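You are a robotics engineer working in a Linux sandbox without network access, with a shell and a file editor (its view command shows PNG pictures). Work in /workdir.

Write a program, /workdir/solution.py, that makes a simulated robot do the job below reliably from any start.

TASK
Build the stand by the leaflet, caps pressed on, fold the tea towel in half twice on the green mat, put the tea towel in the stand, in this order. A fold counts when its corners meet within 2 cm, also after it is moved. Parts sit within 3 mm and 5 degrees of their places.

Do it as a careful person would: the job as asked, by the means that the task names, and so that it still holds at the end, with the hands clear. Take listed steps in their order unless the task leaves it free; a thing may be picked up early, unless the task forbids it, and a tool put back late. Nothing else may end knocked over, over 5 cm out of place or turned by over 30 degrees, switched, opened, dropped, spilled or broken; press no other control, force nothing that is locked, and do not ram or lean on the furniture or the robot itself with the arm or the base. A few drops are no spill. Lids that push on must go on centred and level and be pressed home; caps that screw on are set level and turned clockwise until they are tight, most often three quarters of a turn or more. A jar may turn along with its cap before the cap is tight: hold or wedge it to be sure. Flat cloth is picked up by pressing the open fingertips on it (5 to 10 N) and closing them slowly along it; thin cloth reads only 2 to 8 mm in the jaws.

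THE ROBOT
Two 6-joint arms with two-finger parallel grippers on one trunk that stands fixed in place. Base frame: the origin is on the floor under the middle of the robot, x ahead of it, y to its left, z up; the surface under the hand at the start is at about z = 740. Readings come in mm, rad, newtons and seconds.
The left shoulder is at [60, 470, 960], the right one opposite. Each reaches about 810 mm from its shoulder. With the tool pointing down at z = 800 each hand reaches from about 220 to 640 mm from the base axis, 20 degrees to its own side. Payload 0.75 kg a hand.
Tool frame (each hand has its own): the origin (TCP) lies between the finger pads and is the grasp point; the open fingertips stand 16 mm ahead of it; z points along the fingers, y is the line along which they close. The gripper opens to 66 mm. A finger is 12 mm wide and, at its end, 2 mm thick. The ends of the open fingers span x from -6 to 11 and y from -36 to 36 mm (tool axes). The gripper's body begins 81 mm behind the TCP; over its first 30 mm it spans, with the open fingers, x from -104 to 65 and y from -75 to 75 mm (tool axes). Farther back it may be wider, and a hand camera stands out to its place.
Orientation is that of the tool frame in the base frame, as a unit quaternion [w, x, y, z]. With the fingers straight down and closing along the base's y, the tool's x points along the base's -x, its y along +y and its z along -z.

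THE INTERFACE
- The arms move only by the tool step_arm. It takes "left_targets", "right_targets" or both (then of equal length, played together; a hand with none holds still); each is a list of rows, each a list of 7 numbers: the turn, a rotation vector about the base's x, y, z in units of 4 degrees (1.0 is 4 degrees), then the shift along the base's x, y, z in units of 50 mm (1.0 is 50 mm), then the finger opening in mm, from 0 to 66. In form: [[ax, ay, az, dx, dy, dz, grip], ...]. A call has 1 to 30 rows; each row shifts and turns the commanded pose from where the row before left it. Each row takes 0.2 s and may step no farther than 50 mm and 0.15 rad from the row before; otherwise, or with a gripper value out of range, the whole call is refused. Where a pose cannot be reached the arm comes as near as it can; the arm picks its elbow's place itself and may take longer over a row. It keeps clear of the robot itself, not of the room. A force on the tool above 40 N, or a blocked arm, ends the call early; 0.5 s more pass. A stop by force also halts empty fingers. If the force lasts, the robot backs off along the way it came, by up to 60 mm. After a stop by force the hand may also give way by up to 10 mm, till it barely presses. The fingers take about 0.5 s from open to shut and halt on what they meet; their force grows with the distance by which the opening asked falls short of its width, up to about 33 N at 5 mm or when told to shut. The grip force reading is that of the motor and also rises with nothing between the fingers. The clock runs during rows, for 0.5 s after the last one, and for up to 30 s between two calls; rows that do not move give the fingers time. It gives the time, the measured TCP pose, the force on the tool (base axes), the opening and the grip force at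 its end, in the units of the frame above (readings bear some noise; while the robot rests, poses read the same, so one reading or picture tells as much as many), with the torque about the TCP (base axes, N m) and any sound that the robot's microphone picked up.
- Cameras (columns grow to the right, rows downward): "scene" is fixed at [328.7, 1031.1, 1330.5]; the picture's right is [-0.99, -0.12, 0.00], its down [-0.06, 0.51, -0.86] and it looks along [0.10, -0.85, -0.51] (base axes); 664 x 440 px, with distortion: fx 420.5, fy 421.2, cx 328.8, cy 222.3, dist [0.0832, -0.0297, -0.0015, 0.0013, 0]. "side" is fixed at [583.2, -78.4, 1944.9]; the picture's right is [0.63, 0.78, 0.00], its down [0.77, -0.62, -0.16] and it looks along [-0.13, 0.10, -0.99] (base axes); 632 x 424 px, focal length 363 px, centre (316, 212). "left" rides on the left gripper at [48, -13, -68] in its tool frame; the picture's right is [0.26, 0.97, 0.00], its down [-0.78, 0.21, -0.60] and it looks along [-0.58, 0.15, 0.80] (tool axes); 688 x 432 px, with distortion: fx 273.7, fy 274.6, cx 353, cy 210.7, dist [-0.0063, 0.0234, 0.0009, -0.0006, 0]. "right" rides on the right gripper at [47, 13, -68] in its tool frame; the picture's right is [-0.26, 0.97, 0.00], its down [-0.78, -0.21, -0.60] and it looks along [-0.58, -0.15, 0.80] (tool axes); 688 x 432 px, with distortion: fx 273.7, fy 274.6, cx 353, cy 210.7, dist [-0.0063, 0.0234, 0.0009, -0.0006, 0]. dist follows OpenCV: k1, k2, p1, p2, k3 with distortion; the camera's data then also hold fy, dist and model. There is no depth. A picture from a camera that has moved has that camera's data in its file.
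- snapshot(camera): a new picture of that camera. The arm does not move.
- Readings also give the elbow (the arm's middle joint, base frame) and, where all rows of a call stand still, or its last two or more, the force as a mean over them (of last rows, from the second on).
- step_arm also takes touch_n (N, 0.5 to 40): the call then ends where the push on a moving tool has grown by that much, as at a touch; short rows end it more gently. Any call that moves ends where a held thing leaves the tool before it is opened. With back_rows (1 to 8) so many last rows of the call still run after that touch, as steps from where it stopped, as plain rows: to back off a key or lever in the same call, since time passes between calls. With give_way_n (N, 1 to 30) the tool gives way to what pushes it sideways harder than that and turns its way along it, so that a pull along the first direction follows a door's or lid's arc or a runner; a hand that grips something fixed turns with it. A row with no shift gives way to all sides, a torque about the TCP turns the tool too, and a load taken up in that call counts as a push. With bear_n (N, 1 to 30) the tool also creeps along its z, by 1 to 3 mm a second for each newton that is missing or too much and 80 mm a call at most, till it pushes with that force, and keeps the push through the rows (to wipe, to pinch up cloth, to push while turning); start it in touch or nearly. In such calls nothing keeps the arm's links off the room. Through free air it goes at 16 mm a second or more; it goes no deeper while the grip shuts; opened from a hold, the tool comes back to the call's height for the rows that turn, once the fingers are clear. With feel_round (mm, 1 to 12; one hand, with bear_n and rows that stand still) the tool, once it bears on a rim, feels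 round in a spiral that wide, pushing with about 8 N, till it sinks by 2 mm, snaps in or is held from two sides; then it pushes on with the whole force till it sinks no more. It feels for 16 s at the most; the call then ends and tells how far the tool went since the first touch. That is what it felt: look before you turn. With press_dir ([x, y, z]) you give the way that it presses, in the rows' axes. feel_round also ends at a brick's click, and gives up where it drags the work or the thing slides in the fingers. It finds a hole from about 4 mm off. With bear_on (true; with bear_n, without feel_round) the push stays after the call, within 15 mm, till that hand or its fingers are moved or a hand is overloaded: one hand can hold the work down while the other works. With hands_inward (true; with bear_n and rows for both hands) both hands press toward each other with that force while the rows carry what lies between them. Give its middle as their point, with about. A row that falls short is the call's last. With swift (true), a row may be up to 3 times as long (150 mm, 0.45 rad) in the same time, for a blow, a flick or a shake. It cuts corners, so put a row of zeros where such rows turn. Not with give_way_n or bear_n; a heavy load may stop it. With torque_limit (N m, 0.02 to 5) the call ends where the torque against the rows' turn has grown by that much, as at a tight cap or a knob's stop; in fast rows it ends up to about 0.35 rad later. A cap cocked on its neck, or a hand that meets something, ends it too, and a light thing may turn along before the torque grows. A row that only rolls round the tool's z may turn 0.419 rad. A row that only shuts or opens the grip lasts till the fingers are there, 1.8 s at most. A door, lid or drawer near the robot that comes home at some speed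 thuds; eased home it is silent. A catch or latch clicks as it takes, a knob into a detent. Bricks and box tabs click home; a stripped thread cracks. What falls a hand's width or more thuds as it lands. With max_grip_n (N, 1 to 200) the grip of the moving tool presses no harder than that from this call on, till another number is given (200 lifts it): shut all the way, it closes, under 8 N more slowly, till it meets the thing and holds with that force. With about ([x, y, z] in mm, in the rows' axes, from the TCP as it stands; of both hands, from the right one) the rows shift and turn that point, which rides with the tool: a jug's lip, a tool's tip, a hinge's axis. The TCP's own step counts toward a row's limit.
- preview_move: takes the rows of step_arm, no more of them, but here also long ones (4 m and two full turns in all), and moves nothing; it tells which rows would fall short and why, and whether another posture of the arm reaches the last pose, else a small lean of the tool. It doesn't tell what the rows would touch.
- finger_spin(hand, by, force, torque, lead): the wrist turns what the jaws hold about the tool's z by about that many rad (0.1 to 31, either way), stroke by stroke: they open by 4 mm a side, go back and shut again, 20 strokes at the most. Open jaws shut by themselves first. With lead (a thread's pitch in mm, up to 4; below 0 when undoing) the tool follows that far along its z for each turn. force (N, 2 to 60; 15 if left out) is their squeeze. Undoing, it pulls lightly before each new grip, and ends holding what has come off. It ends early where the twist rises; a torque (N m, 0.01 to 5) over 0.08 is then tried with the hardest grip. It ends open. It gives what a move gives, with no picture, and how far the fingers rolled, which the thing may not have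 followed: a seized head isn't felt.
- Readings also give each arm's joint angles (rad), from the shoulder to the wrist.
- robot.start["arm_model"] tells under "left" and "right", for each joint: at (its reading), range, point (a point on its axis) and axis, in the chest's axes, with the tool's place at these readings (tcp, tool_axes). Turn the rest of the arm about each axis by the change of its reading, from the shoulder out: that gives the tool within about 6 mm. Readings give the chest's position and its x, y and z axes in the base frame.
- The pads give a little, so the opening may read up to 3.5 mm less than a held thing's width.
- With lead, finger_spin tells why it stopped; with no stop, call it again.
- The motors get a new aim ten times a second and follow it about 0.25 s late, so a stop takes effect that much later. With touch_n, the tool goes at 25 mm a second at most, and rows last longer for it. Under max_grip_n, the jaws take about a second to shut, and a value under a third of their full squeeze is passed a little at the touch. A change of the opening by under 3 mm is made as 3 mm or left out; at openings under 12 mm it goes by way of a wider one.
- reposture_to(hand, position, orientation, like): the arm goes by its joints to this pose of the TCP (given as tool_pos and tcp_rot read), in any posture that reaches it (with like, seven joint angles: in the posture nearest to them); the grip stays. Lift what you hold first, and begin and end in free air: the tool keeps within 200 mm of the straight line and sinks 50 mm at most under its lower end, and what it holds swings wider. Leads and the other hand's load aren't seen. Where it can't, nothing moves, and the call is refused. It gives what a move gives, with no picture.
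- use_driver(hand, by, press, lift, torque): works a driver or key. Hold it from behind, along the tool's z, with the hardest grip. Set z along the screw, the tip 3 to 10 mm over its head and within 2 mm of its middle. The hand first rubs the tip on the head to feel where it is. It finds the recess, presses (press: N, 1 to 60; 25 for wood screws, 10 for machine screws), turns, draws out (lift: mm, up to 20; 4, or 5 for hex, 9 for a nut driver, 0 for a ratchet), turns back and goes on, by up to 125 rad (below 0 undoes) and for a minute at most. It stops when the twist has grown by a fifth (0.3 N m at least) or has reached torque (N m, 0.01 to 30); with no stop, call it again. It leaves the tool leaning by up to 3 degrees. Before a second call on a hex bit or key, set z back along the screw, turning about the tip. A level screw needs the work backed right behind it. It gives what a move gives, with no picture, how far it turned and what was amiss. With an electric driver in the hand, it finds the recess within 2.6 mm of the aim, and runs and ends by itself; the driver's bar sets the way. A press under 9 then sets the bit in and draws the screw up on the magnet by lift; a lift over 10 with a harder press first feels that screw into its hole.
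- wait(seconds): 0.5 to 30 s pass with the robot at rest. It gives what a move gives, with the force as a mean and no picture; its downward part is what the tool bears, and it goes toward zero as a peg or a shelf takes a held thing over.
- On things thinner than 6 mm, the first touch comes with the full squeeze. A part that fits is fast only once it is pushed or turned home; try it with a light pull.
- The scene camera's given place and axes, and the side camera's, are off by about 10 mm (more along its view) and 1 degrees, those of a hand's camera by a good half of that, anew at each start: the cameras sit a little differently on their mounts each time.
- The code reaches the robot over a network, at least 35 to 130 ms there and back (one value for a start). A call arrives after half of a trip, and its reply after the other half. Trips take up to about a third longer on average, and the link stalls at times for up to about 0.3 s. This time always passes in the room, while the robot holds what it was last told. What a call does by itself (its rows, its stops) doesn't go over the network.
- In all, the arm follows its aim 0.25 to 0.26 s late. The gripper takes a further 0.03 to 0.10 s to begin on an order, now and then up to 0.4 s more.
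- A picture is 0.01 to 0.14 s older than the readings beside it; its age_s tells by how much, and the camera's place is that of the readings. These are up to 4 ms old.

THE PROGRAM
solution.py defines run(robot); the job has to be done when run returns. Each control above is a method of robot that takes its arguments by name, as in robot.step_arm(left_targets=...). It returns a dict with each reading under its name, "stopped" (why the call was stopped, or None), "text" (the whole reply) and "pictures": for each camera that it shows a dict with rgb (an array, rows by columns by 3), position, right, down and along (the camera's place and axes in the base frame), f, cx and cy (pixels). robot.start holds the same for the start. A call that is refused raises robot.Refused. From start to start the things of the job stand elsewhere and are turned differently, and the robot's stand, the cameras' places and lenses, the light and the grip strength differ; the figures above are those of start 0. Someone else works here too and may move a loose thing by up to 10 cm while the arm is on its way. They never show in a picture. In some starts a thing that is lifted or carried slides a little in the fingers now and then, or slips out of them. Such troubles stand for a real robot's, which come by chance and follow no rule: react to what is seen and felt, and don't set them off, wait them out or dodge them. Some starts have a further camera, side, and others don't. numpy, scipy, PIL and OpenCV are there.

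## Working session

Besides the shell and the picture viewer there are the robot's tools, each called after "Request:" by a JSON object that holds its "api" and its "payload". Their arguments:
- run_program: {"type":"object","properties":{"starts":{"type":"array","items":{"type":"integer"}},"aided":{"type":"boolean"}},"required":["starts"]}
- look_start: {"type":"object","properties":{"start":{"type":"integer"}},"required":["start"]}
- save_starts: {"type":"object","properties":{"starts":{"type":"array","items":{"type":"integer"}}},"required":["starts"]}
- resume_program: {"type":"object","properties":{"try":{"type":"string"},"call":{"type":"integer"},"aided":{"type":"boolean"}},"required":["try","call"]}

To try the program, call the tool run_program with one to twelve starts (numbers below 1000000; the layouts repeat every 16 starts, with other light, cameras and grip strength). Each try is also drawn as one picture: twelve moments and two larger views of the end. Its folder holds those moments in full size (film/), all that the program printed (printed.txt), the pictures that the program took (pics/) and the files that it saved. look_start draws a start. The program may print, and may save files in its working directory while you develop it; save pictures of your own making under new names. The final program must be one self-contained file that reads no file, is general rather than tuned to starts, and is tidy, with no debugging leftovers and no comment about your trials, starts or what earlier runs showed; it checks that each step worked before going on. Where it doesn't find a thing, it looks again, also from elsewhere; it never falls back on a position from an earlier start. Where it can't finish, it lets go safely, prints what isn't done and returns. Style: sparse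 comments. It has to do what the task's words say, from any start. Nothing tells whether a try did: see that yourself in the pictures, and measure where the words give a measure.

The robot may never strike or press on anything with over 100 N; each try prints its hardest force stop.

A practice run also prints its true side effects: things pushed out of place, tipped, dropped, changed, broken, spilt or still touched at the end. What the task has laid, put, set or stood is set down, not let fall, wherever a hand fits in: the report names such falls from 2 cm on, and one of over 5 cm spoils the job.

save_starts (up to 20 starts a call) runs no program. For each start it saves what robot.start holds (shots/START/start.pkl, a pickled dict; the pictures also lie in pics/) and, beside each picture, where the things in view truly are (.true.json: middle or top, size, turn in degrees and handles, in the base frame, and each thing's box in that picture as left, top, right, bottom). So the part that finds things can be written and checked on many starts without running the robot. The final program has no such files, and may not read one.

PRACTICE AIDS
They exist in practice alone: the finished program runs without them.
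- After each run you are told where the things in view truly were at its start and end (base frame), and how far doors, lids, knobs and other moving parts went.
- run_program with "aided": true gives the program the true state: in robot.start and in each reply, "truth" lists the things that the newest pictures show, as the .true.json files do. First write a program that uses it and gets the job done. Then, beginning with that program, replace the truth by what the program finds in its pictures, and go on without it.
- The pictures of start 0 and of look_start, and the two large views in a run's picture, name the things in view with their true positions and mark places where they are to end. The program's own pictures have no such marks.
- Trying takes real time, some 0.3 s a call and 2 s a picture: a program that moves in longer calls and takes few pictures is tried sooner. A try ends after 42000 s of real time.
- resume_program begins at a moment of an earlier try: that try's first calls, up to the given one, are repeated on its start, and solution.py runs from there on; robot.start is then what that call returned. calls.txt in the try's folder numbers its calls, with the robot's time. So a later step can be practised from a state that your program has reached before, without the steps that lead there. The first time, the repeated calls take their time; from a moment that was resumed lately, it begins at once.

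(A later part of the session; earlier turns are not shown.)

```bash
cd /workdir && grep -v settle runs/010_start0/log.txt | head -36 | cut -c1-170; cd dev; cat > an5.py <<'EOF'
from lib import *
import sys
S0=start(0)
def jac(a,q):
    J=np.zeros((6,6)); T=a.fk(q)
    for j in range(6):
        d=q.copy(); d[j]+=1e-5; U=a.fk(d)
        J[:3,j]=(U-T)[:3,3]/1e-5/1000; J[3:,j]=turn_of(U@inverse(T))/1e-5
    return J
D=[]
for r in sys.argv[1:]:
  for _,n,L in records(r,'step'):
    for name,aim,read,F,M,mean,slack in L:
        a=Arm(name,S0); tau=jac(a,read).T@np.r_[F,M]
        D.append(np.r_[deg(aim-read),tau,a.load(read),slack])
D=np.array(D)
im=[]
import matplotlib; matplotlib.use('Agg'); import matplotlib.pyplot as P
f,ax=P.subplots(2,3,figsize=(13,7))
for j in range(6):
    A=np.c_[D[:,6+j],D[:,12+j],np.ones(len(D))]
    c=np.linalg.lstsq(A,D[:,j],rcond=None)[0]; print(j,c.round(4).tolist(),np.std(A@c-D[:,j]).round(3))
    ax.flat[j].plot(D[:,6+j],D[:,j],'.-',lw=.3)
P.savefig('/workdir/view/a.png',dpi=80)
EOF
python3 an5.py 010_start0
```

```text
745 [-1.62 -1.28  3.15] [-0.09  0.1  -0.17] [0.8 0.3 1.1] [-0.36 -0.21 -0.44  0.13  0.13  0.02]
740 [-1.93 -1.38  0.56] [-0.09  0.11 -0.16] [-1.5 -1.7  5.3] [-0.38  0.11 -0.55  0.13 -0.09  0.  ]
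735 [-1.73 -1.08  0.36] [ 0.03  0.11 -0.16] [-5.5 -5.4 12.1] [-0.35  0.65 -0.64  0.03 -0.56  0.08]
730 [-0.63  0.13  0.36] [ 0.14 -0.12 -0.28] [-5.4 -5.2 17. ] [-0.39  1.11 -0.55  0.14 -1.   -0.13]
725 [1.75 2.55 0.37] [ 0.83 -0.58 -0.27] [-6.1 -6.2 22.9] [-0.33  1.62 -0.64 -0.01 -0.82  0.02]
720 [3.95 4.86 0.47] [ 1.17 -0.93 -0.27] [-6.6 -6.5 24.4] [-0.33  1.98 -0.47  0.02 -1.13  0.  ]
725 [4.05 4.86 0.57] [ 1.17 -0.93 -0.27] [-0.4  1.1  8.5] [-0.32 -0.36 -0.1   0.02 -0.43  0.01]
730 [3.85 4.66 0.67] [ 1.17 -0.93 -0.27] [3.5 4.5 3.8] [-0.32 -0.9   0.07  0.02  0.15  0.01]
735 [2.25 2.95 0.77] [ 0.94 -0.7  -0.27] [3.8 5.1 0.8] [-0.32 -1.26 -0.16 -0.    0.58  0.02]
740 [-0.82 -0.48  0.75] [ 0.03  0.11 -0.28] [0.3 1.6 0. ] [-0.32 -1.78 -0.18  0.03 -0.02 -0.01]
745 [-1.81 -1.68  2.83] [-0.32  0.33 -0.28] [ 2.   2.5 -2.1] [-0.34 -2.09 -0.2   0.11 -0.08 -0.07]
750 [-2.39 -2.2   6.81] [-0.44  0.56 -0.41] [ 1.4  1.2 -1.1] [-0.31 -2.21 -0.23  0.01 -0.21 -0.11]
745 [1.46 1.15 4.63] [ 0.31 -0.29 -0.15] [ 0.5 -1.3  5.1] [ 0.33 -0.47 -0.46  0.27  0.15 -0.39]
740 [2.11 2.08 4.53] [ 0.54 -0.61  0.14] [-1.1 -2.4  7.8] [ 0.34  0.11 -0.62  0.05  0.21  0.09]
735 [3.95 3.82 4.22] [ 0.85 -1.06  0.22] [-5.  -5.  13.6] [ 0.32  0.48 -0.44  0.13  0.2   0.1 ]
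730 [5.39 5.36 4.21] [ 1.15 -1.47  0.29] [-5.5 -4.7 14.3] [ 0.29  0.94 -0.39  0.19  0.19  0.09]
725 [8.14 7.8  4.3 ] [ 1.61 -1.97  0.27] [-5.8 -4.  17.6] [0.29 1.23 0.01 0.19 0.19 0.07]
720 [10.13  9.61  4.09] [ 1.84 -2.19  0.44] [-6.7 -5.6 20.4] [ 0.33  1.57  0.38 -0.67 -0.05  1.12]
725 [8.08 7.77 4.51] [ 1.71 -1.74  0.19] [3.8 2.4 4.4] [ 0.35 -0.47  0.71 -0.33  0.27  0.35]
730 [5.8  6.15 4.42] [ 1.4  -1.43  0.24] [4.  4.1 3.1] [ 0.32 -0.84  0.52  0.1   0.49 -0.07]
735 [3.86 4.01 4.52] [ 0.98 -1.    0.12] [3.6 3.1 1.9] [ 0.33 -1.2   0.31  0.24  0.43 -0.27]
740 [1.32 1.58 4.63] [ 0.47 -0.51 -0.1 ] [ 3.7  3.6 -0.3] [ 0.28 -1.51  0.01  0.49  0.23 -0.7 ]
745 [-0.61 -0.38  4.94] [ 0.    0.02 -0.1 ] [ 3.8  2.9 -2.6] [ 0.3  -1.88 -0.11  0.22  0.04 -0.39]
750 [-1.24 -1.22  8.73] [-0.12  0.21 -0.24] [ 4.1  3.7 -2.9] [ 0.31 -1.94 -0.18  0.17 -0.07 -0.45]
745 [1.14 1.7  5.37] [ 0.31 -0.23  0.14] [-0.4  0.4  1.3] [ 0.29 -0.43 -0.3   0.07 -0.13 -0.05]
740 [0.73 1.58 1.4 ] [ 0.32 -0.35  0.08] [0.4 0.  1.9] [ 0.25 -0.15 -0.62  0.07  0.05 -0.07]
735 [1.22 2.28 1.28] [ 0.65 -0.21  0.08] [-0.8 -3.7  9.4] [ 0.34  0.29 -0.54 -0.15 -0.45 -0.08]
730 [1.71 3.88 1.04] [ 1.16  0.07 -0.15] [-4.3 -6.7 15.8] [ 0.44  0.64 -0.4  -0.67 -0.88 -0.12]
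725 [2.41 5.88 0.92] [ 1.59 -0.03 -0.09] [-4.3 -7.3 20.6] [ 0.4   1.05 -0.22 -0.87 -1.18 -0.11]
720 [3.   6.98 1.  ] [ 2.   -0.09 -0.14] [-4.  -7.  23.4] [ 0.44  1.62 -0.35 -1.13 -1.37 -0.06]
725 [2.62 6.56 1.37] [ 1.63 -0.85 -0.34] [4.  4.1 7. ] [ 0.2  -0.26 -0.25 -0.92  0.12  0.25]
730 [2.13 5.58 1.37] [ 1.2  -0.67 -0.22] [3.4 3.8 4.2] [ 0.17 -0.91  0.14 -0.74  0.1   0.16]
735 [0.83 3.17 1.59] [ 0.68 -0.56  0.01] [ 3.8  5.1 -0.1] [ 0.17 -1.29 -0.05 -0.39  0.22  0.25]
740 [-0.47  1.18  1.4 ] [ 0.14 -0.19  0.14] [ 4.9  3.8 -2.2] [ 0.19 -1.87  0.02 -0.13  0.11  0.19]
745 [-1.56 -0.22  4.3 ] [-0.15 -0.07  0.22] [ 4.2  3.2 -2.8] [ 0.18 -1.96 -0.22  0.02  0.17  0.21]
750 [-2.35 -0.6   8.78] [-0.27  0.24  0.29] [ 3.2  2.2 -3.2] [ 0.19 -2.09 -0.12  0.   -0.14  0.15]Traceback (most recent call last):
  File "/workdir/dev/an5.py", line 18, in <module>
    import matplotlib; matplotlib.use('Agg'); import matplotlib.pyplot as P
    ^^^^^^^^^^^^^^^^^
ModuleNotFoundError: No module named 'matplotlib'
```

```bash
cd /workdir/dev; python3 - <<'EOF'
s=open('an5.py').read()
s=s[:s.index('im=[]')]+'''ims=[]
for j in range(6):
    A=np.c_[D[:,6+j],D[:,12+j],np.ones(len(D))]
    c=np.linalg.lstsq(A,D[:,j],rcond=None)[0]; print(j,c.round(4).tolist(),np.std(A@c-D[:,j]).round(3),'tau',D[:,6+j].min().round(2),D[:,6+j].max().round(2))
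    im=np.full((300,400,3),255,np.uint8); x=D[:,6+j]; y=D[:,j]
    X=lambda x:20+360*(x-D[:,6+j].min())/np.ptp(D[:,6+j]); Y=lambda y:280-260*(y-D[:,j].min())/np.ptp(D[:,j])
    cv2.line(im,(int(X(0)),0),(int(X(0)),300),(180,180,180)); cv2.line(im,(0,int(Y(0))),(400,int(Y(0))),(180,180,180))
    dots(im,np.c_[X(x),Y(y)],(0,0,200),2); ims.append(im)
grid(ims,cols=3)
'''
open('an5.py','w').write(s)
EOF
python3 an5.py 010_start0
```

```text
0 [-0.2967, 0.0, 0.0446] 0.287 tau -1.06 1.0
1 [-0.3226, 0.2238, -3.6195] 0.484 tau -10.19 1.5
2 [-0.2335, 0.0, -0.5891] 0.282 tau -3.62 1.26
3 [-0.7816, 0.0351, 0.0473] 0.246 tau -0.4 1.21
4 [-0.3218, 0.5997, -0.1295] 0.233 tau -1.35 2.76
5 [-1.1907, 0.0, -0.049] 0.284 tau -0.11 0.12
```

View /workdir/view/a.png

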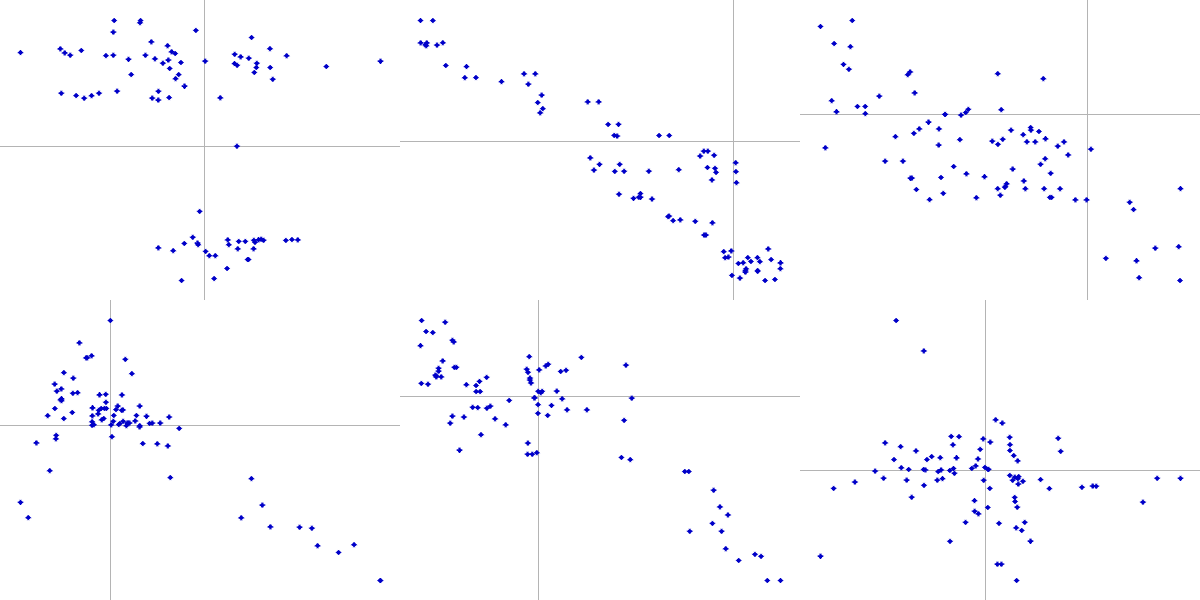

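```bash
cd /workdir
python3 - <<'EOF'
p='/workdir/src/b_arm.py'; s=open(p).read()
s=s.replace("def follow(self, paths, speed=180.0, **options):","def follow(self, paths, speed=180.0, pressing=False, **options):")
s=s.replace("""                slack = np.clip(slack + (q - last) / rad(0.1), -1, 1)
""","""                slack = np.clip(slack + (q - last) / rad(0.1), -1, 1)
                if pressing:
                    slack[1] = max(slack[1], 0.3)
""")
s=s.replace("steps.insert(0, min(top, 6.0 * 2 ** len(steps)))","steps.insert(0, min(top, 6.0 * 2 ** min(len(steps), 4)))")
open(p,'w').write(s)
EOF
cat > dev/e10.py <<'EOF'
def tip_pose(point, heading, pitch):
    pose = tool_pose(point, heading, pitch)
    return shifted(pose, -pose[:3, :3] @ [8 * np.tanh(pitch * 8), 0, TIP])

def least_pitch(arm, point, heading, margin=0.12):
    for pitch in rad(np.arange(0, 46, 2.5)):
        if arm.margin(tip_pose(point, heading, pitch)) > margin: break
    return pitch

def pinch(rig, arm, spot, heading, inward, w, z=CLOTH, depth=5, share=1.0):
    """spot: where the pinch ends; the outer finger starts w from it, against inward."""
    start = at_height(spot - inward * (w / 2 - 1) * share, z)
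    spot = at_height(spot, z)
    pitch = max(least_pitch(arm, start, heading), least_pitch(arm, spot, heading))
    arm.grip = w
    rig.move(arm, tip_pose(start + 70 * UP, heading, pitch), tip_pose(start + 9 * UP, heading, pitch))
    rig.settle(arm, within=2)
    rig.move(arm, tip_pose(start - depth * UP, heading, pitch), speed=30)
    f0 = arm.force
    rig.move_together({arm: [tip_pose(spot - depth * UP, heading, pitch)]}, speed=12, pressing=True, grips={arm: 0})
    rig.send({arm: [arm.aim] * 2})
    say('PINCH', arm.name, 'pitch', deg(pitch), 'opening', arm.opening, f0, arm.force, (arm.pose - arm.goal)[:3, 3], deg(turn_of(arm.pose @ inverse(arm.goal))))
    return pitch

def run(robot):
    import os
    V = int(os.getcwd().split('start')[-1]) // 16
    try:
        rig = Rig(robot); load_cal(rig, '006_start0')
        for arm in rig.arms: rig.resync(arm, rest_pose(arm))
        w, iu, iv, depth = [(50, 14, 10, 5), (60, 14, 10, 5), (44, 14, 10, 7)][V % 3]
        g, pit = {}, {}
        for arm, ci in ((rig.left, 3), (rig.right, 2)):
            c = peek(rig, 'start', ('scene',))
            nl, nr, fr, fl = c
            u = unit(at_height(c[ci] - c[3 - ci], 0)); v = np.cross(UP, u); inward = -arm.side * v
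            g[arm] = at_height(c[ci] - iu * u + (iv + w) * inward, CLOTH)
            pit[arm] = pinch(rig, arm, g[arm], bearing(u), inward, w, depth=depth)
            rig.move(arm, tip_pose(g[arm] + 12 * UP, bearing(u), pit[arm]), speed=60)
            say('lifted', arm.opening)
        span = norm(g[rig.left] - g[rig.right]); say('span', span)
        peek(rig, 'pinched', ('scene',))
        L = 280 - iu; xe = 490; cy = -10
        def both(*pts):
            return {a: [tip_pose([x, cy + a.side * (span / 2 - 2), CLOTH + h], 0, rad(p)) for x, h, p in pts] for a in rig.arms}
        rig.move_together({a: [shifted(a.goal, [-60, 0, 150])] + both((xe, L + 20, 25))[a] for a in rig.arms}, speed=120)
        rig.send({a: [a.aim] * 3 for a in rig.arms})
        say('hang', [a.opening for a in rig.arms]); peek(rig, 'hang')
        rig.move_together(both((xe - 30, L - 15, 25), (xe - 160, L - 140, 20)), speed=80); peek(rig, 'half')
        rig.move_together(both((xe - 90, L - 200, 15), (xe - 25, 10, 10)), speed=80); c = peek(rig, 'over')
        rig.send({a: [a.aim] * 6 for a in rig.arms}, grips={a: 40 for a in rig.arms})
        rig.move_together({a: [raised(a.goal, 130)] for a in rig.arms}, speed=80)
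        rig.move_together({a: [rest_pose(a)] for a in rig.arms})
        c = peek(rig, 'end'); say('GAPS', c[3] - c[0], c[2] - c[1], c[1] - c[0], c[2] - c[3])
    except Exception:
        say(traceback.format_exc())
EOF
python3 dev/build.py dev/devtools.py dev/e10.py
```

```text
(no output)
```

Request:
{"api": "run_program", "payload": {"starts": [0,16,32], "aided": true}}

```text
start 0: the program ran to its end; ended at 50 s after 35 calls; force stops 0; side effects: none; picture: runs/011_start0/film.png
truly, at the start (base frame, mm): stand middle [499.0, -344.0, 779.0], turned -98.0 degrees; long slat middle [328.0, 432.0, 754.0], turned -87.0 degrees; long slat middle [371.0, 435.0, 754.0], turned -87.0 degrees; long slat middle [414.0, 437.0, 754.0], turned -87.0 degrees; long slat middle [457.0, 440.0, 754.0], turned -87.0 degrees; short slat middle [497.0, 482.0, 754.0], turned -87.0 degrees; short slat middle [540.0, 484.0, 754.0], turned -87.0 degrees; short slat middle [583.0, 486.0, 754.0], turned -87.0 degrees; short slat middle [628.0, 520.0, 754.0], turned 86.0 degrees; price board middle [499.0, -344.0, 778.0], turned -98.0 degrees; dowel cap middle [514.0, 295.0, 758.0], turned -160.0 degrees; dowel cap middle [628.0, 310.0, 758.0], turned -46.0 degrees; tea towel middle [433.0, 32.0, 741.0], its own corners [[327.0, 261.0, 741.0], [262.0, -134.0, 733.0], [532.0, -190.0, 741.0], [599.0, 205.0, 741.0]], 100% lying open; green mat top [485.0, 30.0, 740.0], turned -90.0 degrees; stand top [499.0, -344.0, 752.0], turned -98.0 degrees
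truly, at the end (base frame, mm): stand middle [499.0, -344.0, 779.0], turned -98.0 degrees; long slat middle [328.0, 432.0, 754.0], turned -87.0 degrees; long slat middle [371.0, 435.0, 754.0], turned -87.0 degrees; long slat middle [414.0, 437.0, 754.0], turned -87.0 degrees; long slat middle [457.0, 440.0, 754.0], turned -87.0 degrees; short slat middle [497.0, 482.0, 754.0], turned -87.0 degrees; short slat middle [540.0, 484.0, 754.0], turned -87.0 degrees; short slat middle [583.0, 486.0, 754.0], turned -87.0 degrees; short slat middle [628.0, 520.0, 754.0], turned 86.0 degrees; price board middle [499.0, -344.0, 778.0], turned -98.0 degrees; dowel cap middle [514.0, 295.0, 758.0], turned -160.0 degrees; dowel cap middle [628.0, 310.0, 758.0], turned -46.0 degrees; tea towel middle [376.0, -3.0, 745.0], its own corners [[387.0, 207.0, 741.0], [387.0, -187.0, 741.0], [479.0, -176.0, 741.0], [477.0, 161.0, 741.0]], 60% lying open; green mat top [485.0, 30.0, 740.0], turned -90.0 degrees; slat board middle [478.0, 441.0, 744.0], turned -87.0 degrees

start 16: the program ran to its end; ended at 50 s after 34 calls; force stops 0; side effects: none; picture: runs/011_start16/film.png
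truly, at the start (base frame, mm): stand middle [499.0, -344.0, 779.0], turned -98.0 degrees; long slat middle [328.0, 432.0, 754.0], turned -87.0 degrees; long slat middle [371.0, 435.0, 754.0], turned -87.0 degrees; long slat middle [414.0, 437.0, 754.0], turned -87.0 degrees; long slat middle [457.0, 440.0, 754.0], turned -87.0 degrees; short slat middle [497.0, 482.0, 754.0], turned -87.0 degrees; short slat middle [540.0, 484.0, 754.0], turned -87.0 degrees; short slat middle [583.0, 486.0, 754.0], turned -87.0 degrees; short slat middle [628.0, 520.0, 754.0], turned 86.0 degrees; price board middle [499.0, -344.0, 778.0], turned -98.0 degrees; dowel cap middle [514.0, 295.0, 758.0], turned -160.0 degrees; dowel cap middle [628.0, 310.0, 758.0], turned -46.0 degrees; tea towel middle [433.0, 32.0, 741.0], its own corners [[327.0, 261.0, 741.0], [262.0, -134.0, 733.0], [532.0, -190.0, 741.0], [599.0, 205.0, 741.0]], 100% lying open; green mat top [485.0, 30.0, 740.0], turned -90.0 degrees; stand top [499.0, -344.0, 752.0], turned -98.0 degrees
truly, at the end (base frame, mm): stand middle [499.0, -344.0, 779.0], turned -98.0 degrees; long slat middle [328.0, 432.0, 754.0], turned -87.0 degrees; long slat middle [371.0, 435.0, 754.0], turned -87.0 degrees; long slat middle [414.0, 437.0, 754.0], turned -87.0 degrees; long slat middle [457.0, 440.0, 754.0], turned -87.0 degrees; short slat middle [497.0, 482.0, 754.0], turned -87.0 degrees; short slat middle [540.0, 484.0, 754.0], turned -87.0 degrees; short slat middle [583.0, 486.0, 754.0], turned -87.0 degrees; short slat middle [628.0, 520.0, 754.0], turned 86.0 degrees; price board middle [499.0, -344.0, 778.0], turned -98.0 degrees; dowel cap middle [514.0, 295.0, 758.0], turned -160.0 degrees; dowel cap middle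 [628.0, 310.0, 758.0], turned -46.0 degrees; tea towel middle [391.0, -5.0, 751.0], its own corners [[370.0, 200.0, 741.0], [424.0, -181.0, 741.0], [470.0, -152.0, 741.0], [460.0, 150.0, 741.0]], 46% lying open; green mat top [485.0, 30.0, 740.0], turned -90.0 degrees; stand top [499.0, -344.0, 752.0], turned -98.0 degrees; slat board middle [478.0, 441.0, 744.0], turned -87.0 degrees

start 32: the program ran to its end; ended at 58 s after 38 calls; force stops 0; side effects: none; picture: runs/011_start32/film.png
truly, at the start (base frame, mm): stand middle [499.0, -344.0, 779.0], turned -98.0 degrees; long slat middle [328.0, 432.0, 754.0], turned -87.0 degrees; long slat middle [371.0, 435.0, 754.0], turned -87.0 degrees; long slat middle [414.0, 437.0, 754.0], turned -87.0 degrees; long slat middle [457.0, 440.0, 754.0], turned -87.0 degrees; short slat middle [497.0, 482.0, 754.0], turned -87.0 degrees; short slat middle [540.0, 484.0, 754.0], turned -87.0 degrees; short slat middle [583.0, 486.0, 754.0], turned -87.0 degrees; short slat middle [628.0, 520.0, 754.0], turned 86.0 degrees; price board middle [499.0, -344.0, 778.0], turned -98.0 degrees; dowel cap middle [514.0, 295.0, 758.0], turned -160.0 degrees; dowel cap middle [628.0, 310.0, 758.0], turned -46.0 degrees; tea towel middle [433.0, 32.0, 741.0], its own corners [[327.0, 261.0, 741.0], [262.0, -134.0, 733.0], [532.0, -190.0, 741.0], [599.0, 205.0, 741.0]], 100% lying open; green mat top [485.0, 30.0, 740.0], turned -90.0 degrees; stand top [499.0, -344.0, 752.0], turned -98.0 degrees
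truly, at the end (base frame, mm): stand middle [499.0, -344.0, 779.0], turned -98.0 degrees; long slat middle [328.0, 432.0, 754.0], turned -87.0 degrees; long slat middle [371.0, 435.0, 754.0], turned -87.0 degrees; long slat middle [414.0, 437.0, 754.0], turned -87.0 degrees; long slat middle [457.0, 440.0, 754.0], turned -87.0 degrees; short slat middle [497.0, 482.0, 754.0], turned -87.0 degrees; short slat middle [540.0, 484.0, 754.0], turned -87.0 degrees; short slat middle [583.0, 486.0, 754.0], turned -87.0 degrees; short slat middle [628.0, 520.0, 754.0], turned 86.0 degrees; price board middle [499.0, -344.0, 778.0], turned -98.0 degrees; dowel cap middle [514.0, 295.0, 758.0], turned -160.0 degrees; dowel cap middle [628.0, 310.0, 758.0], turned -46.0 degrees; tea towel middle [387.0, 1.0, 743.0], its own corners [[410.0, 212.0, 741.0], [437.0, -182.0, 741.0], [481.0, -172.0, 741.0], [477.0, 168.0, 741.0]], 60% lying open; green mat top [485.0, 30.0, 740.0], turned -90.0 degrees; stand top [499.0, -344.0, 752.0], turned -98.0 degrees; slat board middle [478.0, 441.0, 744.0], turned -87.0 degrees
```

```bash
cd /workdir && for s in 0 16 32; do echo == $s; grep -v settle runs/011_start$s/log.txt | cut -c1-200; done; cd dev; python3 -c "
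from lib import *
I=[];L=[]
for s in (0,16,32):
    i,l=peeks(f'011_start{s}','scene',(170,90,470,350)); I+=i[2:];L+=l[2:]
grid(I,cols=5,labels=L)
"
```

```text
== 0
PEEK 3 start [[327.0, 261.0, 741.0], [262.0, -134.0, 733.0], [532.0, -190.0, 741.0], [599.0, 205.0, 741.0]] 742.0 1.0
PINCH left pitch 12.5 opening 2.5 [-1.  -0.2  4. ] [-5.9  6.3  5.8] [4.14 7.31 4.52] [ 0.1  -0.48  0.37]
lifted 2.5
PEEK 11 start [[339.0, 266.0, 741.0], [270.0, -130.0, 738.0], [542.0, -181.0, 741.0], [589.0, 155.0, 742.0]] 772.0 0.98
PINCH right pitch 12.5 opening 2.5 [-6.2 -4.8  9.5] [-4.7 -5.9  7.8] [ 5.56 -5.06  5.1 ] [ 0.32 -0.42 -0.67]
lifted 2.5
span 270.63
PEEK 20 pinched [[338.0, 260.0, 741.0], [285.0, -139.0, 741.0], [554.0, -131.0, 741.0], [589.0, 155.0, 742.0]] 772.0 0.93
hang [2.5, 2.5]
PEEK 24 hang [[480.0, 189.0, 800.0], [477.0, -180.0, 801.0], [509.0, -145.0, 1018.0], [507.0, 133.0, 1013.0]] 1047.0 0.28
PEEK 27 half [[387.0, 205.0, 741.0], [387.0, -186.0, 741.0], [348.0, -149.0, 851.0], [345.0, 133.0, 853.0]] 883.0 0.4
PEEK 30 over [[388.0, 206.0, 741.0], [387.0, -186.0, 741.0], [479.0, -156.0, 741.0], [476.0, 145.0, 741.0]] 766.0 0.58
PEEK 35 end [[387.0, 207.0, 741.0], [387.0, -187.0, 741.0], [479.0, -176.0, 741.0], [477.0, 161.0, 741.0]] 764.0 0.6
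GAPS [ 90. -46.   0.] [92. 11.  0.] [   0. -394.    0.] [   2. -337.    0.]
== 16
PEEK 3 start [[327.0, 261.0, 741.0], [262.0, -134.0, 733.0], [532.0, -190.0, 741.0], [599.0, 205.0, 741.0]] 742.0 1.0
PINCH left pitch 15.0 opening 3.2 [-1.4  0.4  3.6] [-3.5  4.4  5.1] [4.05 5.26 4.36] [ 0.38 -0.49  0.53]
lifted 3.2
PEEK 11 start [[341.0, 266.0, 741.0], [270.0, -130.0, 739.0], [542.0, -181.0, 741.0], [583.0, 144.0, 741.0]] 772.0 0.97
PINCH right pitch 15.0 opening 2.5 [-1.2  0.3  5. ] [-5.8 -5.5  5.8] [ 4.95 -6.23  5.17] [ 0.05 -0.22 -0.82]
lifted 2.5
span 250.69
PEEK 19 pinched [[341.0, 260.0, 741.0], [286.0, -138.0, 741.0], [552.0, -120.0, 745.0], [583.0, 144.0, 741.0]] 772.0 0.91
hang [3.2, 2.5]
PEEK 23 hang [[486.0, 173.0, 807.0], [473.0, -183.0, 795.0], [505.0, -141.0, 1018.0], [498.0, 117.0, 1011.0]] 1044.0 0.29
PEEK 26 half [[357.0, 201.0, 741.0], [424.0, -182.0, 744.0], [344.0, -143.0, 854.0], [340.0, 123.0, 849.0]] 880.0 0.39
PEEK 29 over [[371.0, 200.0, 741.0], [424.0, -180.0, 741.0], [475.0, -148.0, 741.0], [464.0, 133.0, 741.0]] 781.0 0.45
PEEK 34 end [[370.0, 200.0, 741.0], [424.0, -181.0, 741.0], [470.0, -152.0, 741.0], [460.0, 150.0, 741.0]] 781.0 0.46
GAPS [ 90. -50.   0.] [46. 29.  0.] [  54. -381.    0.] [  10. -302.    0.]
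== 32
PEEK 3 start [[327.0, 261.0, 741.0], [262.0, -134.0, 733.0], [532.0, -190.0, 741.0], [599.0, 205.0, 741.0]] 742.0 1.0
PINCH left pitch 12.5 opening 2.5 [-8.   4.8  8. ] [-4.2  5.2  7.3] [6.97 4.96 6.54] [-0.06 -0.71  0.59]
lifted 2.5
PEEK 14 start [[342.0, 270.0, 741.0], [271.0, -126.0, 740.0], [544.0, -178.0, 741.0], [588.0, 159.0, 741.0]] 770.0 0.99
PINCH right pitch 12.5 opening 2.8 [-6.  -4.7 10.4] [-5.5 -5.7  8.8] [ 6.79 -4.25  7.12] [ 0.29 -0.77 -0.63]
lifted 2.5
span 279.35
PEEK 23 pinched [[341.0, 263.0, 741.0], [285.0, -135.0, 741.0], [556.0, -133.0, 741.0], [588.0, 159.0, 741.0]] 770.0 0.94
hang [2.5, 2.5]
PEEK 27 hang [[455.0, 210.0, 803.0], [480.0, -182.0, 790.0], [507.0, -155.0, 1020.0], [506.0, 134.0, 1014.0]] 1043.0 0.27
PEEK 30 half [[411.0, 212.0, 741.0], [438.0, -182.0, 741.0], [347.0, -158.0, 858.0], [346.0, 135.0, 852.0]] 882.0 0.51
PEEK 33 over [[410.0, 212.0, 741.0], [437.0, -182.0, 741.0], [481.0, -158.0, 741.0], [477.0, 146.0, 741.0]] 762.0 0.57
PEEK 38 end [[410.0, 212.0, 741.0], [437.0, -182.0, 741.0], [481.0, -172.0, 741.0], [477.0, 168.0, 741.0]] 759.0 0.6
GAPS [ 67. -44.   0.] [44. 10.  0.] [  27. -394.    0.] [   4. -340.    0.]
```

View /workdir/view/a.png

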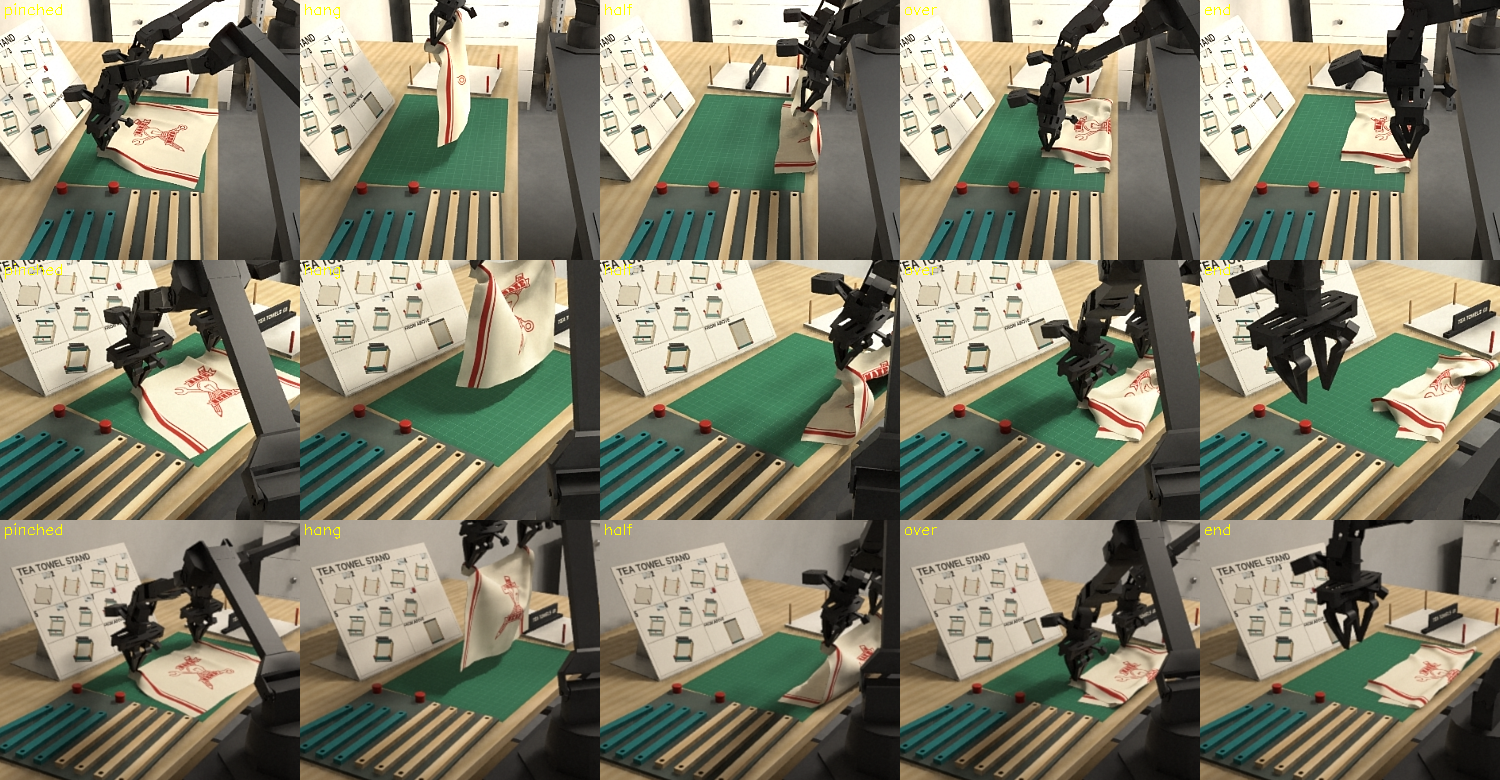

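```bash
cd /workdir/dev; python3 -c "
from lib import *
I=[];L=[]
for s,b in ((0,(280,160,410,290)),(16,(300,140,470,290)),(32,(330,180,470,310))):
    i,l=peeks(f'011_start{s}','scene',b); I+=[i[3+0] if 0 else i[-2],i[-1]];L+=l[-2:]
grid(I,cols=4,labels=L,scale=2.3)
"
```

```text
(no output)
```

View /workdir/view/a.png

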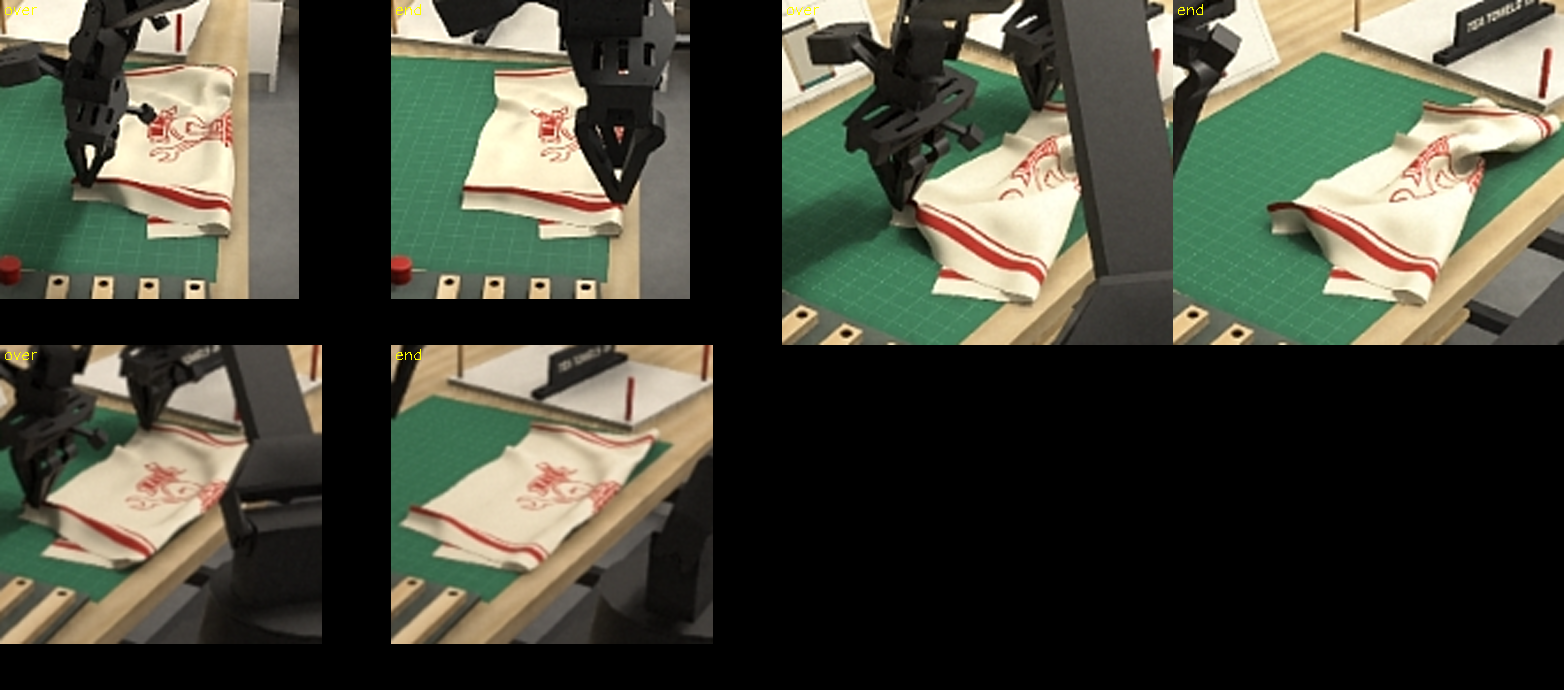

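```bash
cd /workdir && python3 - <<'EOF'
s=open('dev/e10.py').read()
head=s[:s.index('def run(robot)')]
open('dev/cloth0.py','w').write(head)
open('dev/e11.py','w').write('''
def run(robot):
    import os
    V = int(os.getcwd().split('start')[-1]) // 16
    try:
        rig = Rig(robot); load_cal(rig, '006_start0')
        for arm in rig.arms: rig.resync(arm, rest_pose(arm))
        w, iu, iv, depth = 48, 14, 10, 6
        g, pit = {}, {}
        for arm, ci in ((rig.left, 3), (rig.right, 2)):
            c = peek(rig, 'start', ('scene',))
            u = unit(at_height(c[ci] - c[3 - ci], 0)); v = np.cross(UP, u); inward = -arm.side * v
            g[arm] = at_height(c[ci] - iu * u + (iv + w) * inward, CLOTH)
            pit[arm] = pinch(rig, arm, g[arm], bearing(u), inward, w, depth=depth)
            rig.move(arm, tip_pose(g[arm] + 12 * UP, bearing(u), pit[arm]), speed=60)
        span = norm(g[rig.left] - g[rig.right]); say('span', span)
        L = 280 - iu; xe = 490; cy = -10
        def both(*pts):
            return {a: [tip_pose([x, cy + a.side * span / 2, CLOTH + h], 0, rad(p)) for x, h, p in pts] for a in rig.arms}
        rig.move_together({a: [shifted(a.goal, [-40, 0, 120])] + both((xe + 50, L, 35))[a] for a in rig.arms}, speed=120)
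        for k in range(8):
            span += 8
            rig.move_together(both((xe + 50, L, 35)))
            got = rig.left.pose[1, 3] - rig.right.pose[1, 3]
            say('  spread', span, got, rig.left.force, rig.right.force, [a.opening for a in rig.arms])
            if rig.right.force[1] - rig.left.force[1] > 12 or span - got > 9: break
        span = got
        peek(rig, 'hang', ('scene',))
        rig.move_together(both((xe, L - 70, 30), (xe - 100, 145, 20), (xe - 180, 140, 10)), speed=80); peek(rig, 'half', ('scene',))
        rig.move_together(both((xe - 130, 90, 12), (xe - 70, 35, 12)), speed=80); c = peek(rig, 'near', ('scene',))
        for a in rig.arms: rig.shoot(a, 'near')
        u = np.cross(unit(at_height(c[0] - c[1], 0)), UP); v = np.cross(UP, u); mid = at_height((c[0] + c[1]) / 2 - iu * u, CLOTH)
        def at(out, h): return {a: [tip_pose(mid + a.side * v * (span / 2 + out) + h * UP, bearing(u), pit[a])] for a in rig.arms}
        h, op = [(2, 48), (-2, 48), (5, 20), (-2, 20)][V % 4]
        rig.move_together(at(0, 8), speed=60); peek(rig, 'over', ('scene',))
        rig.move_together(at(0, h), speed=30)
        rig.move_together(at(op / 2, h), speed=20, grips={a: op for a in rig.arms}, pressing=True); peek(rig, 'opened', ('scene',))
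        say([(a.force, (a.pose - a.goal)[:3, 3]) for a in rig.arms])
        rig.move_together(at(op / 2 + 60, h), speed=40, pressing=True)
        say([(a.force, (a.pose - a.goal)[:3, 3]) for a in rig.arms])
        rig.move_together({a: [raised(a.goal, 130)] for a in rig.arms}, speed=80)
        rig.move_together({a: [rest_pose(a)] for a in rig.arms})
        c = peek(rig, 'end'); say('GAPS', c[3] - c[0], c[2] - c[1], c[1] - c[0], c[2] - c[3])
    except Exception:
        say(traceback.format_exc())
''')
EOF
python3 dev/build.py dev/devtools.py dev/cloth0.py dev/e11.py
```

```text
(no output)
```

Request:
{"api": "run_program", "payload": {"starts": [0,16,32,48], "aided": true}}

```text
start 0: the program ran to its end; ended at 56 s after 40 calls; force stops 0; side effects: none; picture: runs/012_start0/film.png
truly, at the start (base frame, mm): stand middle [499.0, -344.0, 779.0], turned -98.0 degrees; long slat middle [328.0, 432.0, 754.0], turned -87.0 degrees; long slat middle [371.0, 435.0, 754.0], turned -87.0 degrees; long slat middle [414.0, 437.0, 754.0], turned -87.0 degrees; long slat middle [457.0, 440.0, 754.0], turned -87.0 degrees; short slat middle [497.0, 482.0, 754.0], turned -87.0 degrees; short slat middle [540.0, 484.0, 754.0], turned -87.0 degrees; short slat middle [583.0, 486.0, 754.0], turned -87.0 degrees; short slat middle [628.0, 520.0, 754.0], turned 86.0 degrees; price board middle [499.0, -344.0, 778.0], turned -98.0 degrees; dowel cap middle [514.0, 295.0, 758.0], turned -160.0 degrees; dowel cap middle [628.0, 310.0, 758.0], turned -46.0 degrees; tea towel middle [433.0, 32.0, 741.0], its own corners [[327.0, 261.0, 741.0], [262.0, -134.0, 733.0], [532.0, -190.0, 741.0], [599.0, 205.0, 741.0]], 100% lying open; green mat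 top [485.0, 30.0, 740.0], turned -90.0 degrees; stand top [499.0, -344.0, 752.0], turned -98.0 degrees
truly, at the end (base frame, mm): stand middle [501.0, -353.0, 779.0], turned -96.0 degrees; long slat middle [327.0, 436.0, 754.0], turned -87.0 degrees; long slat middle [370.0, 438.0, 754.0], turned -87.0 degrees; long slat middle [413.0, 440.0, 754.0], turned -87.0 degrees; long slat middle [456.0, 442.0, 754.0], turned -87.0 degrees; short slat middle [497.0, 484.0, 754.0], turned -87.0 degrees; short slat middle [539.0, 486.0, 754.0], turned -87.0 degrees; short slat middle [582.0, 488.0, 754.0], turned -87.0 degrees; short slat middle [628.0, 521.0, 754.0], turned 85.0 degrees; price board middle [501.0, -353.0, 778.0], turned -96.0 degrees; dowel cap middle [512.0, 297.0, 758.0], turned -161.0 degrees; dowel cap middle [625.0, 310.0, 758.0], turned -47.0 degrees; tea towel middle [365.0, 19.0, 743.0], its own corners [[412.0, 229.0, 741.0], [444.0, -170.0, 741.0], [446.0, -169.0, 743.0], [397.0, 203.0, 742.0]], 52% lying open; green mat top [485.0, 30.0, 740.0], turned -90.0 degrees; slat board middle [477.0, 443.0, 744.0], turned -87.0 degrees

start 16: the program ran to its end; ended at 53 s after 39 calls; force stops 0; side effects: none; picture: runs/012_start16/film.png
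truly, at the start (base frame, mm): stand middle [499.0, -344.0, 779.0], turned -98.0 degrees; long slat middle [328.0, 432.0, 754.0], turned -87.0 degrees; long slat middle [371.0, 435.0, 754.0], turned -87.0 degrees; long slat middle [414.0, 437.0, 754.0], turned -87.0 degrees; long slat middle [457.0, 440.0, 754.0], turned -87.0 degrees; short slat middle [497.0, 482.0, 754.0], turned -87.0 degrees; short slat middle [540.0, 484.0, 754.0], turned -87.0 degrees; short slat middle [583.0, 486.0, 754.0], turned -87.0 degrees; short slat middle [628.0, 520.0, 754.0], turned 86.0 degrees; price board middle [499.0, -344.0, 778.0], turned -98.0 degrees; dowel cap middle [514.0, 295.0, 758.0], turned -160.0 degrees; dowel cap middle [628.0, 310.0, 758.0], turned -46.0 degrees; tea towel middle [433.0, 32.0, 741.0], its own corners [[327.0, 261.0, 741.0], [262.0, -134.0, 733.0], [532.0, -190.0, 741.0], [599.0, 205.0, 741.0]], 100% lying open; green mat top [485.0, 30.0, 740.0], turned -90.0 degrees; stand top [499.0, -344.0, 752.0], turned -98.0 degrees
truly, at the end (base frame, mm): stand middle [507.0, -371.0, 779.0], turned -89.0 degrees; long slat middle [328.0, 432.0, 754.0], turned -87.0 degrees; long slat middle [371.0, 435.0, 754.0], turned -87.0 degrees; long slat middle [414.0, 437.0, 754.0], turned -87.0 degrees; long slat middle [457.0, 440.0, 754.0], turned -87.0 degrees; short slat middle [497.0, 482.0, 754.0], turned -87.0 degrees; short slat middle [540.0, 484.0, 754.0], turned -87.0 degrees; short slat middle [583.0, 486.0, 754.0], turned -87.0 degrees; short slat middle [628.0, 520.0, 754.0], turned 86.0 degrees; price board middle [507.0, -371.0, 778.0], turned -89.0 degrees; dowel cap middle [514.0, 295.0, 758.0], turned -160.0 degrees; dowel cap middle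 [628.0, 310.0, 758.0], turned -46.0 degrees; tea towel middle [363.0, -2.0, 743.0], its own corners [[430.0, 206.0, 741.0], [421.0, -195.0, 741.0], [419.0, -199.0, 742.0], [437.0, 183.0, 742.0]], 55% lying open; green mat top [485.0, 30.0, 740.0], turned -90.0 degrees; stand top [507.0, -371.0, 752.0], turned -89.0 degrees; slat board middle [478.0, 441.0, 744.0], turned -87.0 degrees

start 32: the program ran to its end; ended at 62 s after 44 calls; force stops 0; side effects: none; picture: runs/012_start32/film.png
truly, at the start (base frame, mm): stand middle [499.0, -344.0, 779.0], turned -98.0 degrees; long slat middle [328.0, 432.0, 754.0], turned -87.0 degrees; long slat middle [371.0, 435.0, 754.0], turned -87.0 degrees; long slat middle [414.0, 437.0, 754.0], turned -87.0 degrees; long slat middle [457.0, 440.0, 754.0], turned -87.0 degrees; short slat middle [497.0, 482.0, 754.0], turned -87.0 degrees; short slat middle [540.0, 484.0, 754.0], turned -87.0 degrees; short slat middle [583.0, 486.0, 754.0], turned -87.0 degrees; short slat middle [628.0, 520.0, 754.0], turned 86.0 degrees; price board middle [499.0, -344.0, 778.0], turned -98.0 degrees; dowel cap middle [514.0, 295.0, 758.0], turned -160.0 degrees; dowel cap middle [628.0, 310.0, 758.0], turned -46.0 degrees; tea towel middle [433.0, 32.0, 741.0], its own corners [[327.0, 261.0, 741.0], [262.0, -134.0, 733.0], [532.0, -190.0, 741.0], [599.0, 205.0, 741.0]], 100% lying open; green mat top [485.0, 30.0, 740.0], turned -90.0 degrees; stand top [499.0, -344.0, 752.0], turned -98.0 degrees
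truly, at the end (base frame, mm): stand middle [499.0, -344.0, 779.0], turned -98.0 degrees; long slat middle [328.0, 432.0, 754.0], turned -87.0 degrees; long slat middle [371.0, 435.0, 754.0], turned -87.0 degrees; long slat middle [414.0, 437.0, 754.0], turned -87.0 degrees; long slat middle [457.0, 440.0, 754.0], turned -87.0 degrees; short slat middle [497.0, 482.0, 754.0], turned -87.0 degrees; short slat middle [540.0, 484.0, 754.0], turned -87.0 degrees; short slat middle [583.0, 486.0, 754.0], turned -87.0 degrees; short slat middle [628.0, 520.0, 754.0], turned 86.0 degrees; price board middle [499.0, -344.0, 778.0], turned -98.0 degrees; dowel cap middle [514.0, 295.0, 758.0], turned -160.0 degrees; dowel cap middle [628.0, 310.0, 758.0], turned -46.0 degrees; tea towel middle [369.0, 0.0, 743.0], its own corners [[422.0, 212.0, 741.0], [441.0, -189.0, 741.0], [441.0, -199.0, 742.0], [416.0, 171.0, 742.0]], 52% lying open; green mat top [485.0, 30.0, 740.0], turned -90.0 degrees; stand top [499.0, -344.0, 752.0], turned -98.0 degrees; slat board middle [478.0, 441.0, 744.0], turned -87.0 degrees

start 48: the program ran to its end; ended at 56 s after 41 calls; force stops 0; side effects: none; picture: runs/012_start48/film.png
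truly, at the start (base frame, mm): stand middle [499.0, -343.0, 779.0], turned -97.0 degrees; long slat middle [328.0, 433.0, 754.0], turned -87.0 degrees; long slat middle [371.0, 435.0, 754.0], turned -87.0 degrees; long slat middle [414.0, 437.0, 754.0], turned -87.0 degrees; long slat middle [456.0, 440.0, 754.0], turned -87.0 degrees; short slat middle [497.0, 482.0, 754.0], turned -87.0 degrees; short slat middle [540.0, 484.0, 754.0], turned -87.0 degrees; short slat middle [582.0, 487.0, 754.0], turned -87.0 degrees; short slat middle [628.0, 520.0, 754.0], turned 86.0 degrees; price board middle [499.0, -343.0, 778.0], turned -97.0 degrees; dowel cap middle [514.0, 296.0, 758.0], turned -160.0 degrees; dowel cap middle [627.0, 310.0, 758.0], turned -46.0 degrees; tea towel middle [433.0, 32.0, 741.0], its own corners [[327.0, 261.0, 741.0], [263.0, -134.0, 733.0], [533.0, -190.0, 741.0], [599.0, 206.0, 741.0]], 100% lying open; green mat top [485.0, 30.0, 740.0], turned -90.0 degrees; stand top [499.0, -343.0, 752.0], turned -97.0 degrees
truly, at the end (base frame, mm): stand middle [499.0, -343.0, 779.0], turned -97.0 degrees; long slat middle [328.0, 433.0, 754.0], turned -87.0 degrees; long slat middle [371.0, 435.0, 754.0], turned -87.0 degrees; long slat middle [414.0, 437.0, 754.0], turned -87.0 degrees; long slat middle [456.0, 440.0, 754.0], turned -87.0 degrees; short slat middle [497.0, 482.0, 754.0], turned -87.0 degrees; short slat middle [540.0, 484.0, 754.0], turned -87.0 degrees; short slat middle [582.0, 487.0, 754.0], turned -87.0 degrees; short slat middle [628.0, 520.0, 754.0], turned 86.0 degrees; price board middle [499.0, -343.0, 778.0], turned -97.0 degrees; dowel cap middle [514.0, 296.0, 758.0], turned -160.0 degrees; dowel cap middle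 [627.0, 310.0, 758.0], turned -46.0 degrees; tea towel middle [369.0, 58.0, 743.0], its own corners [[403.0, 265.0, 741.0], [448.0, -133.0, 741.0], [464.0, -113.0, 741.0], [395.0, 259.0, 743.0]], 50% lying open; green mat top [485.0, 30.0, 740.0], turned -90.0 degrees; stand top [499.0, -343.0, 752.0], turned -97.0 degrees; slat board middle [478.0, 441.0, 744.0], turned -87.0 degrees
```

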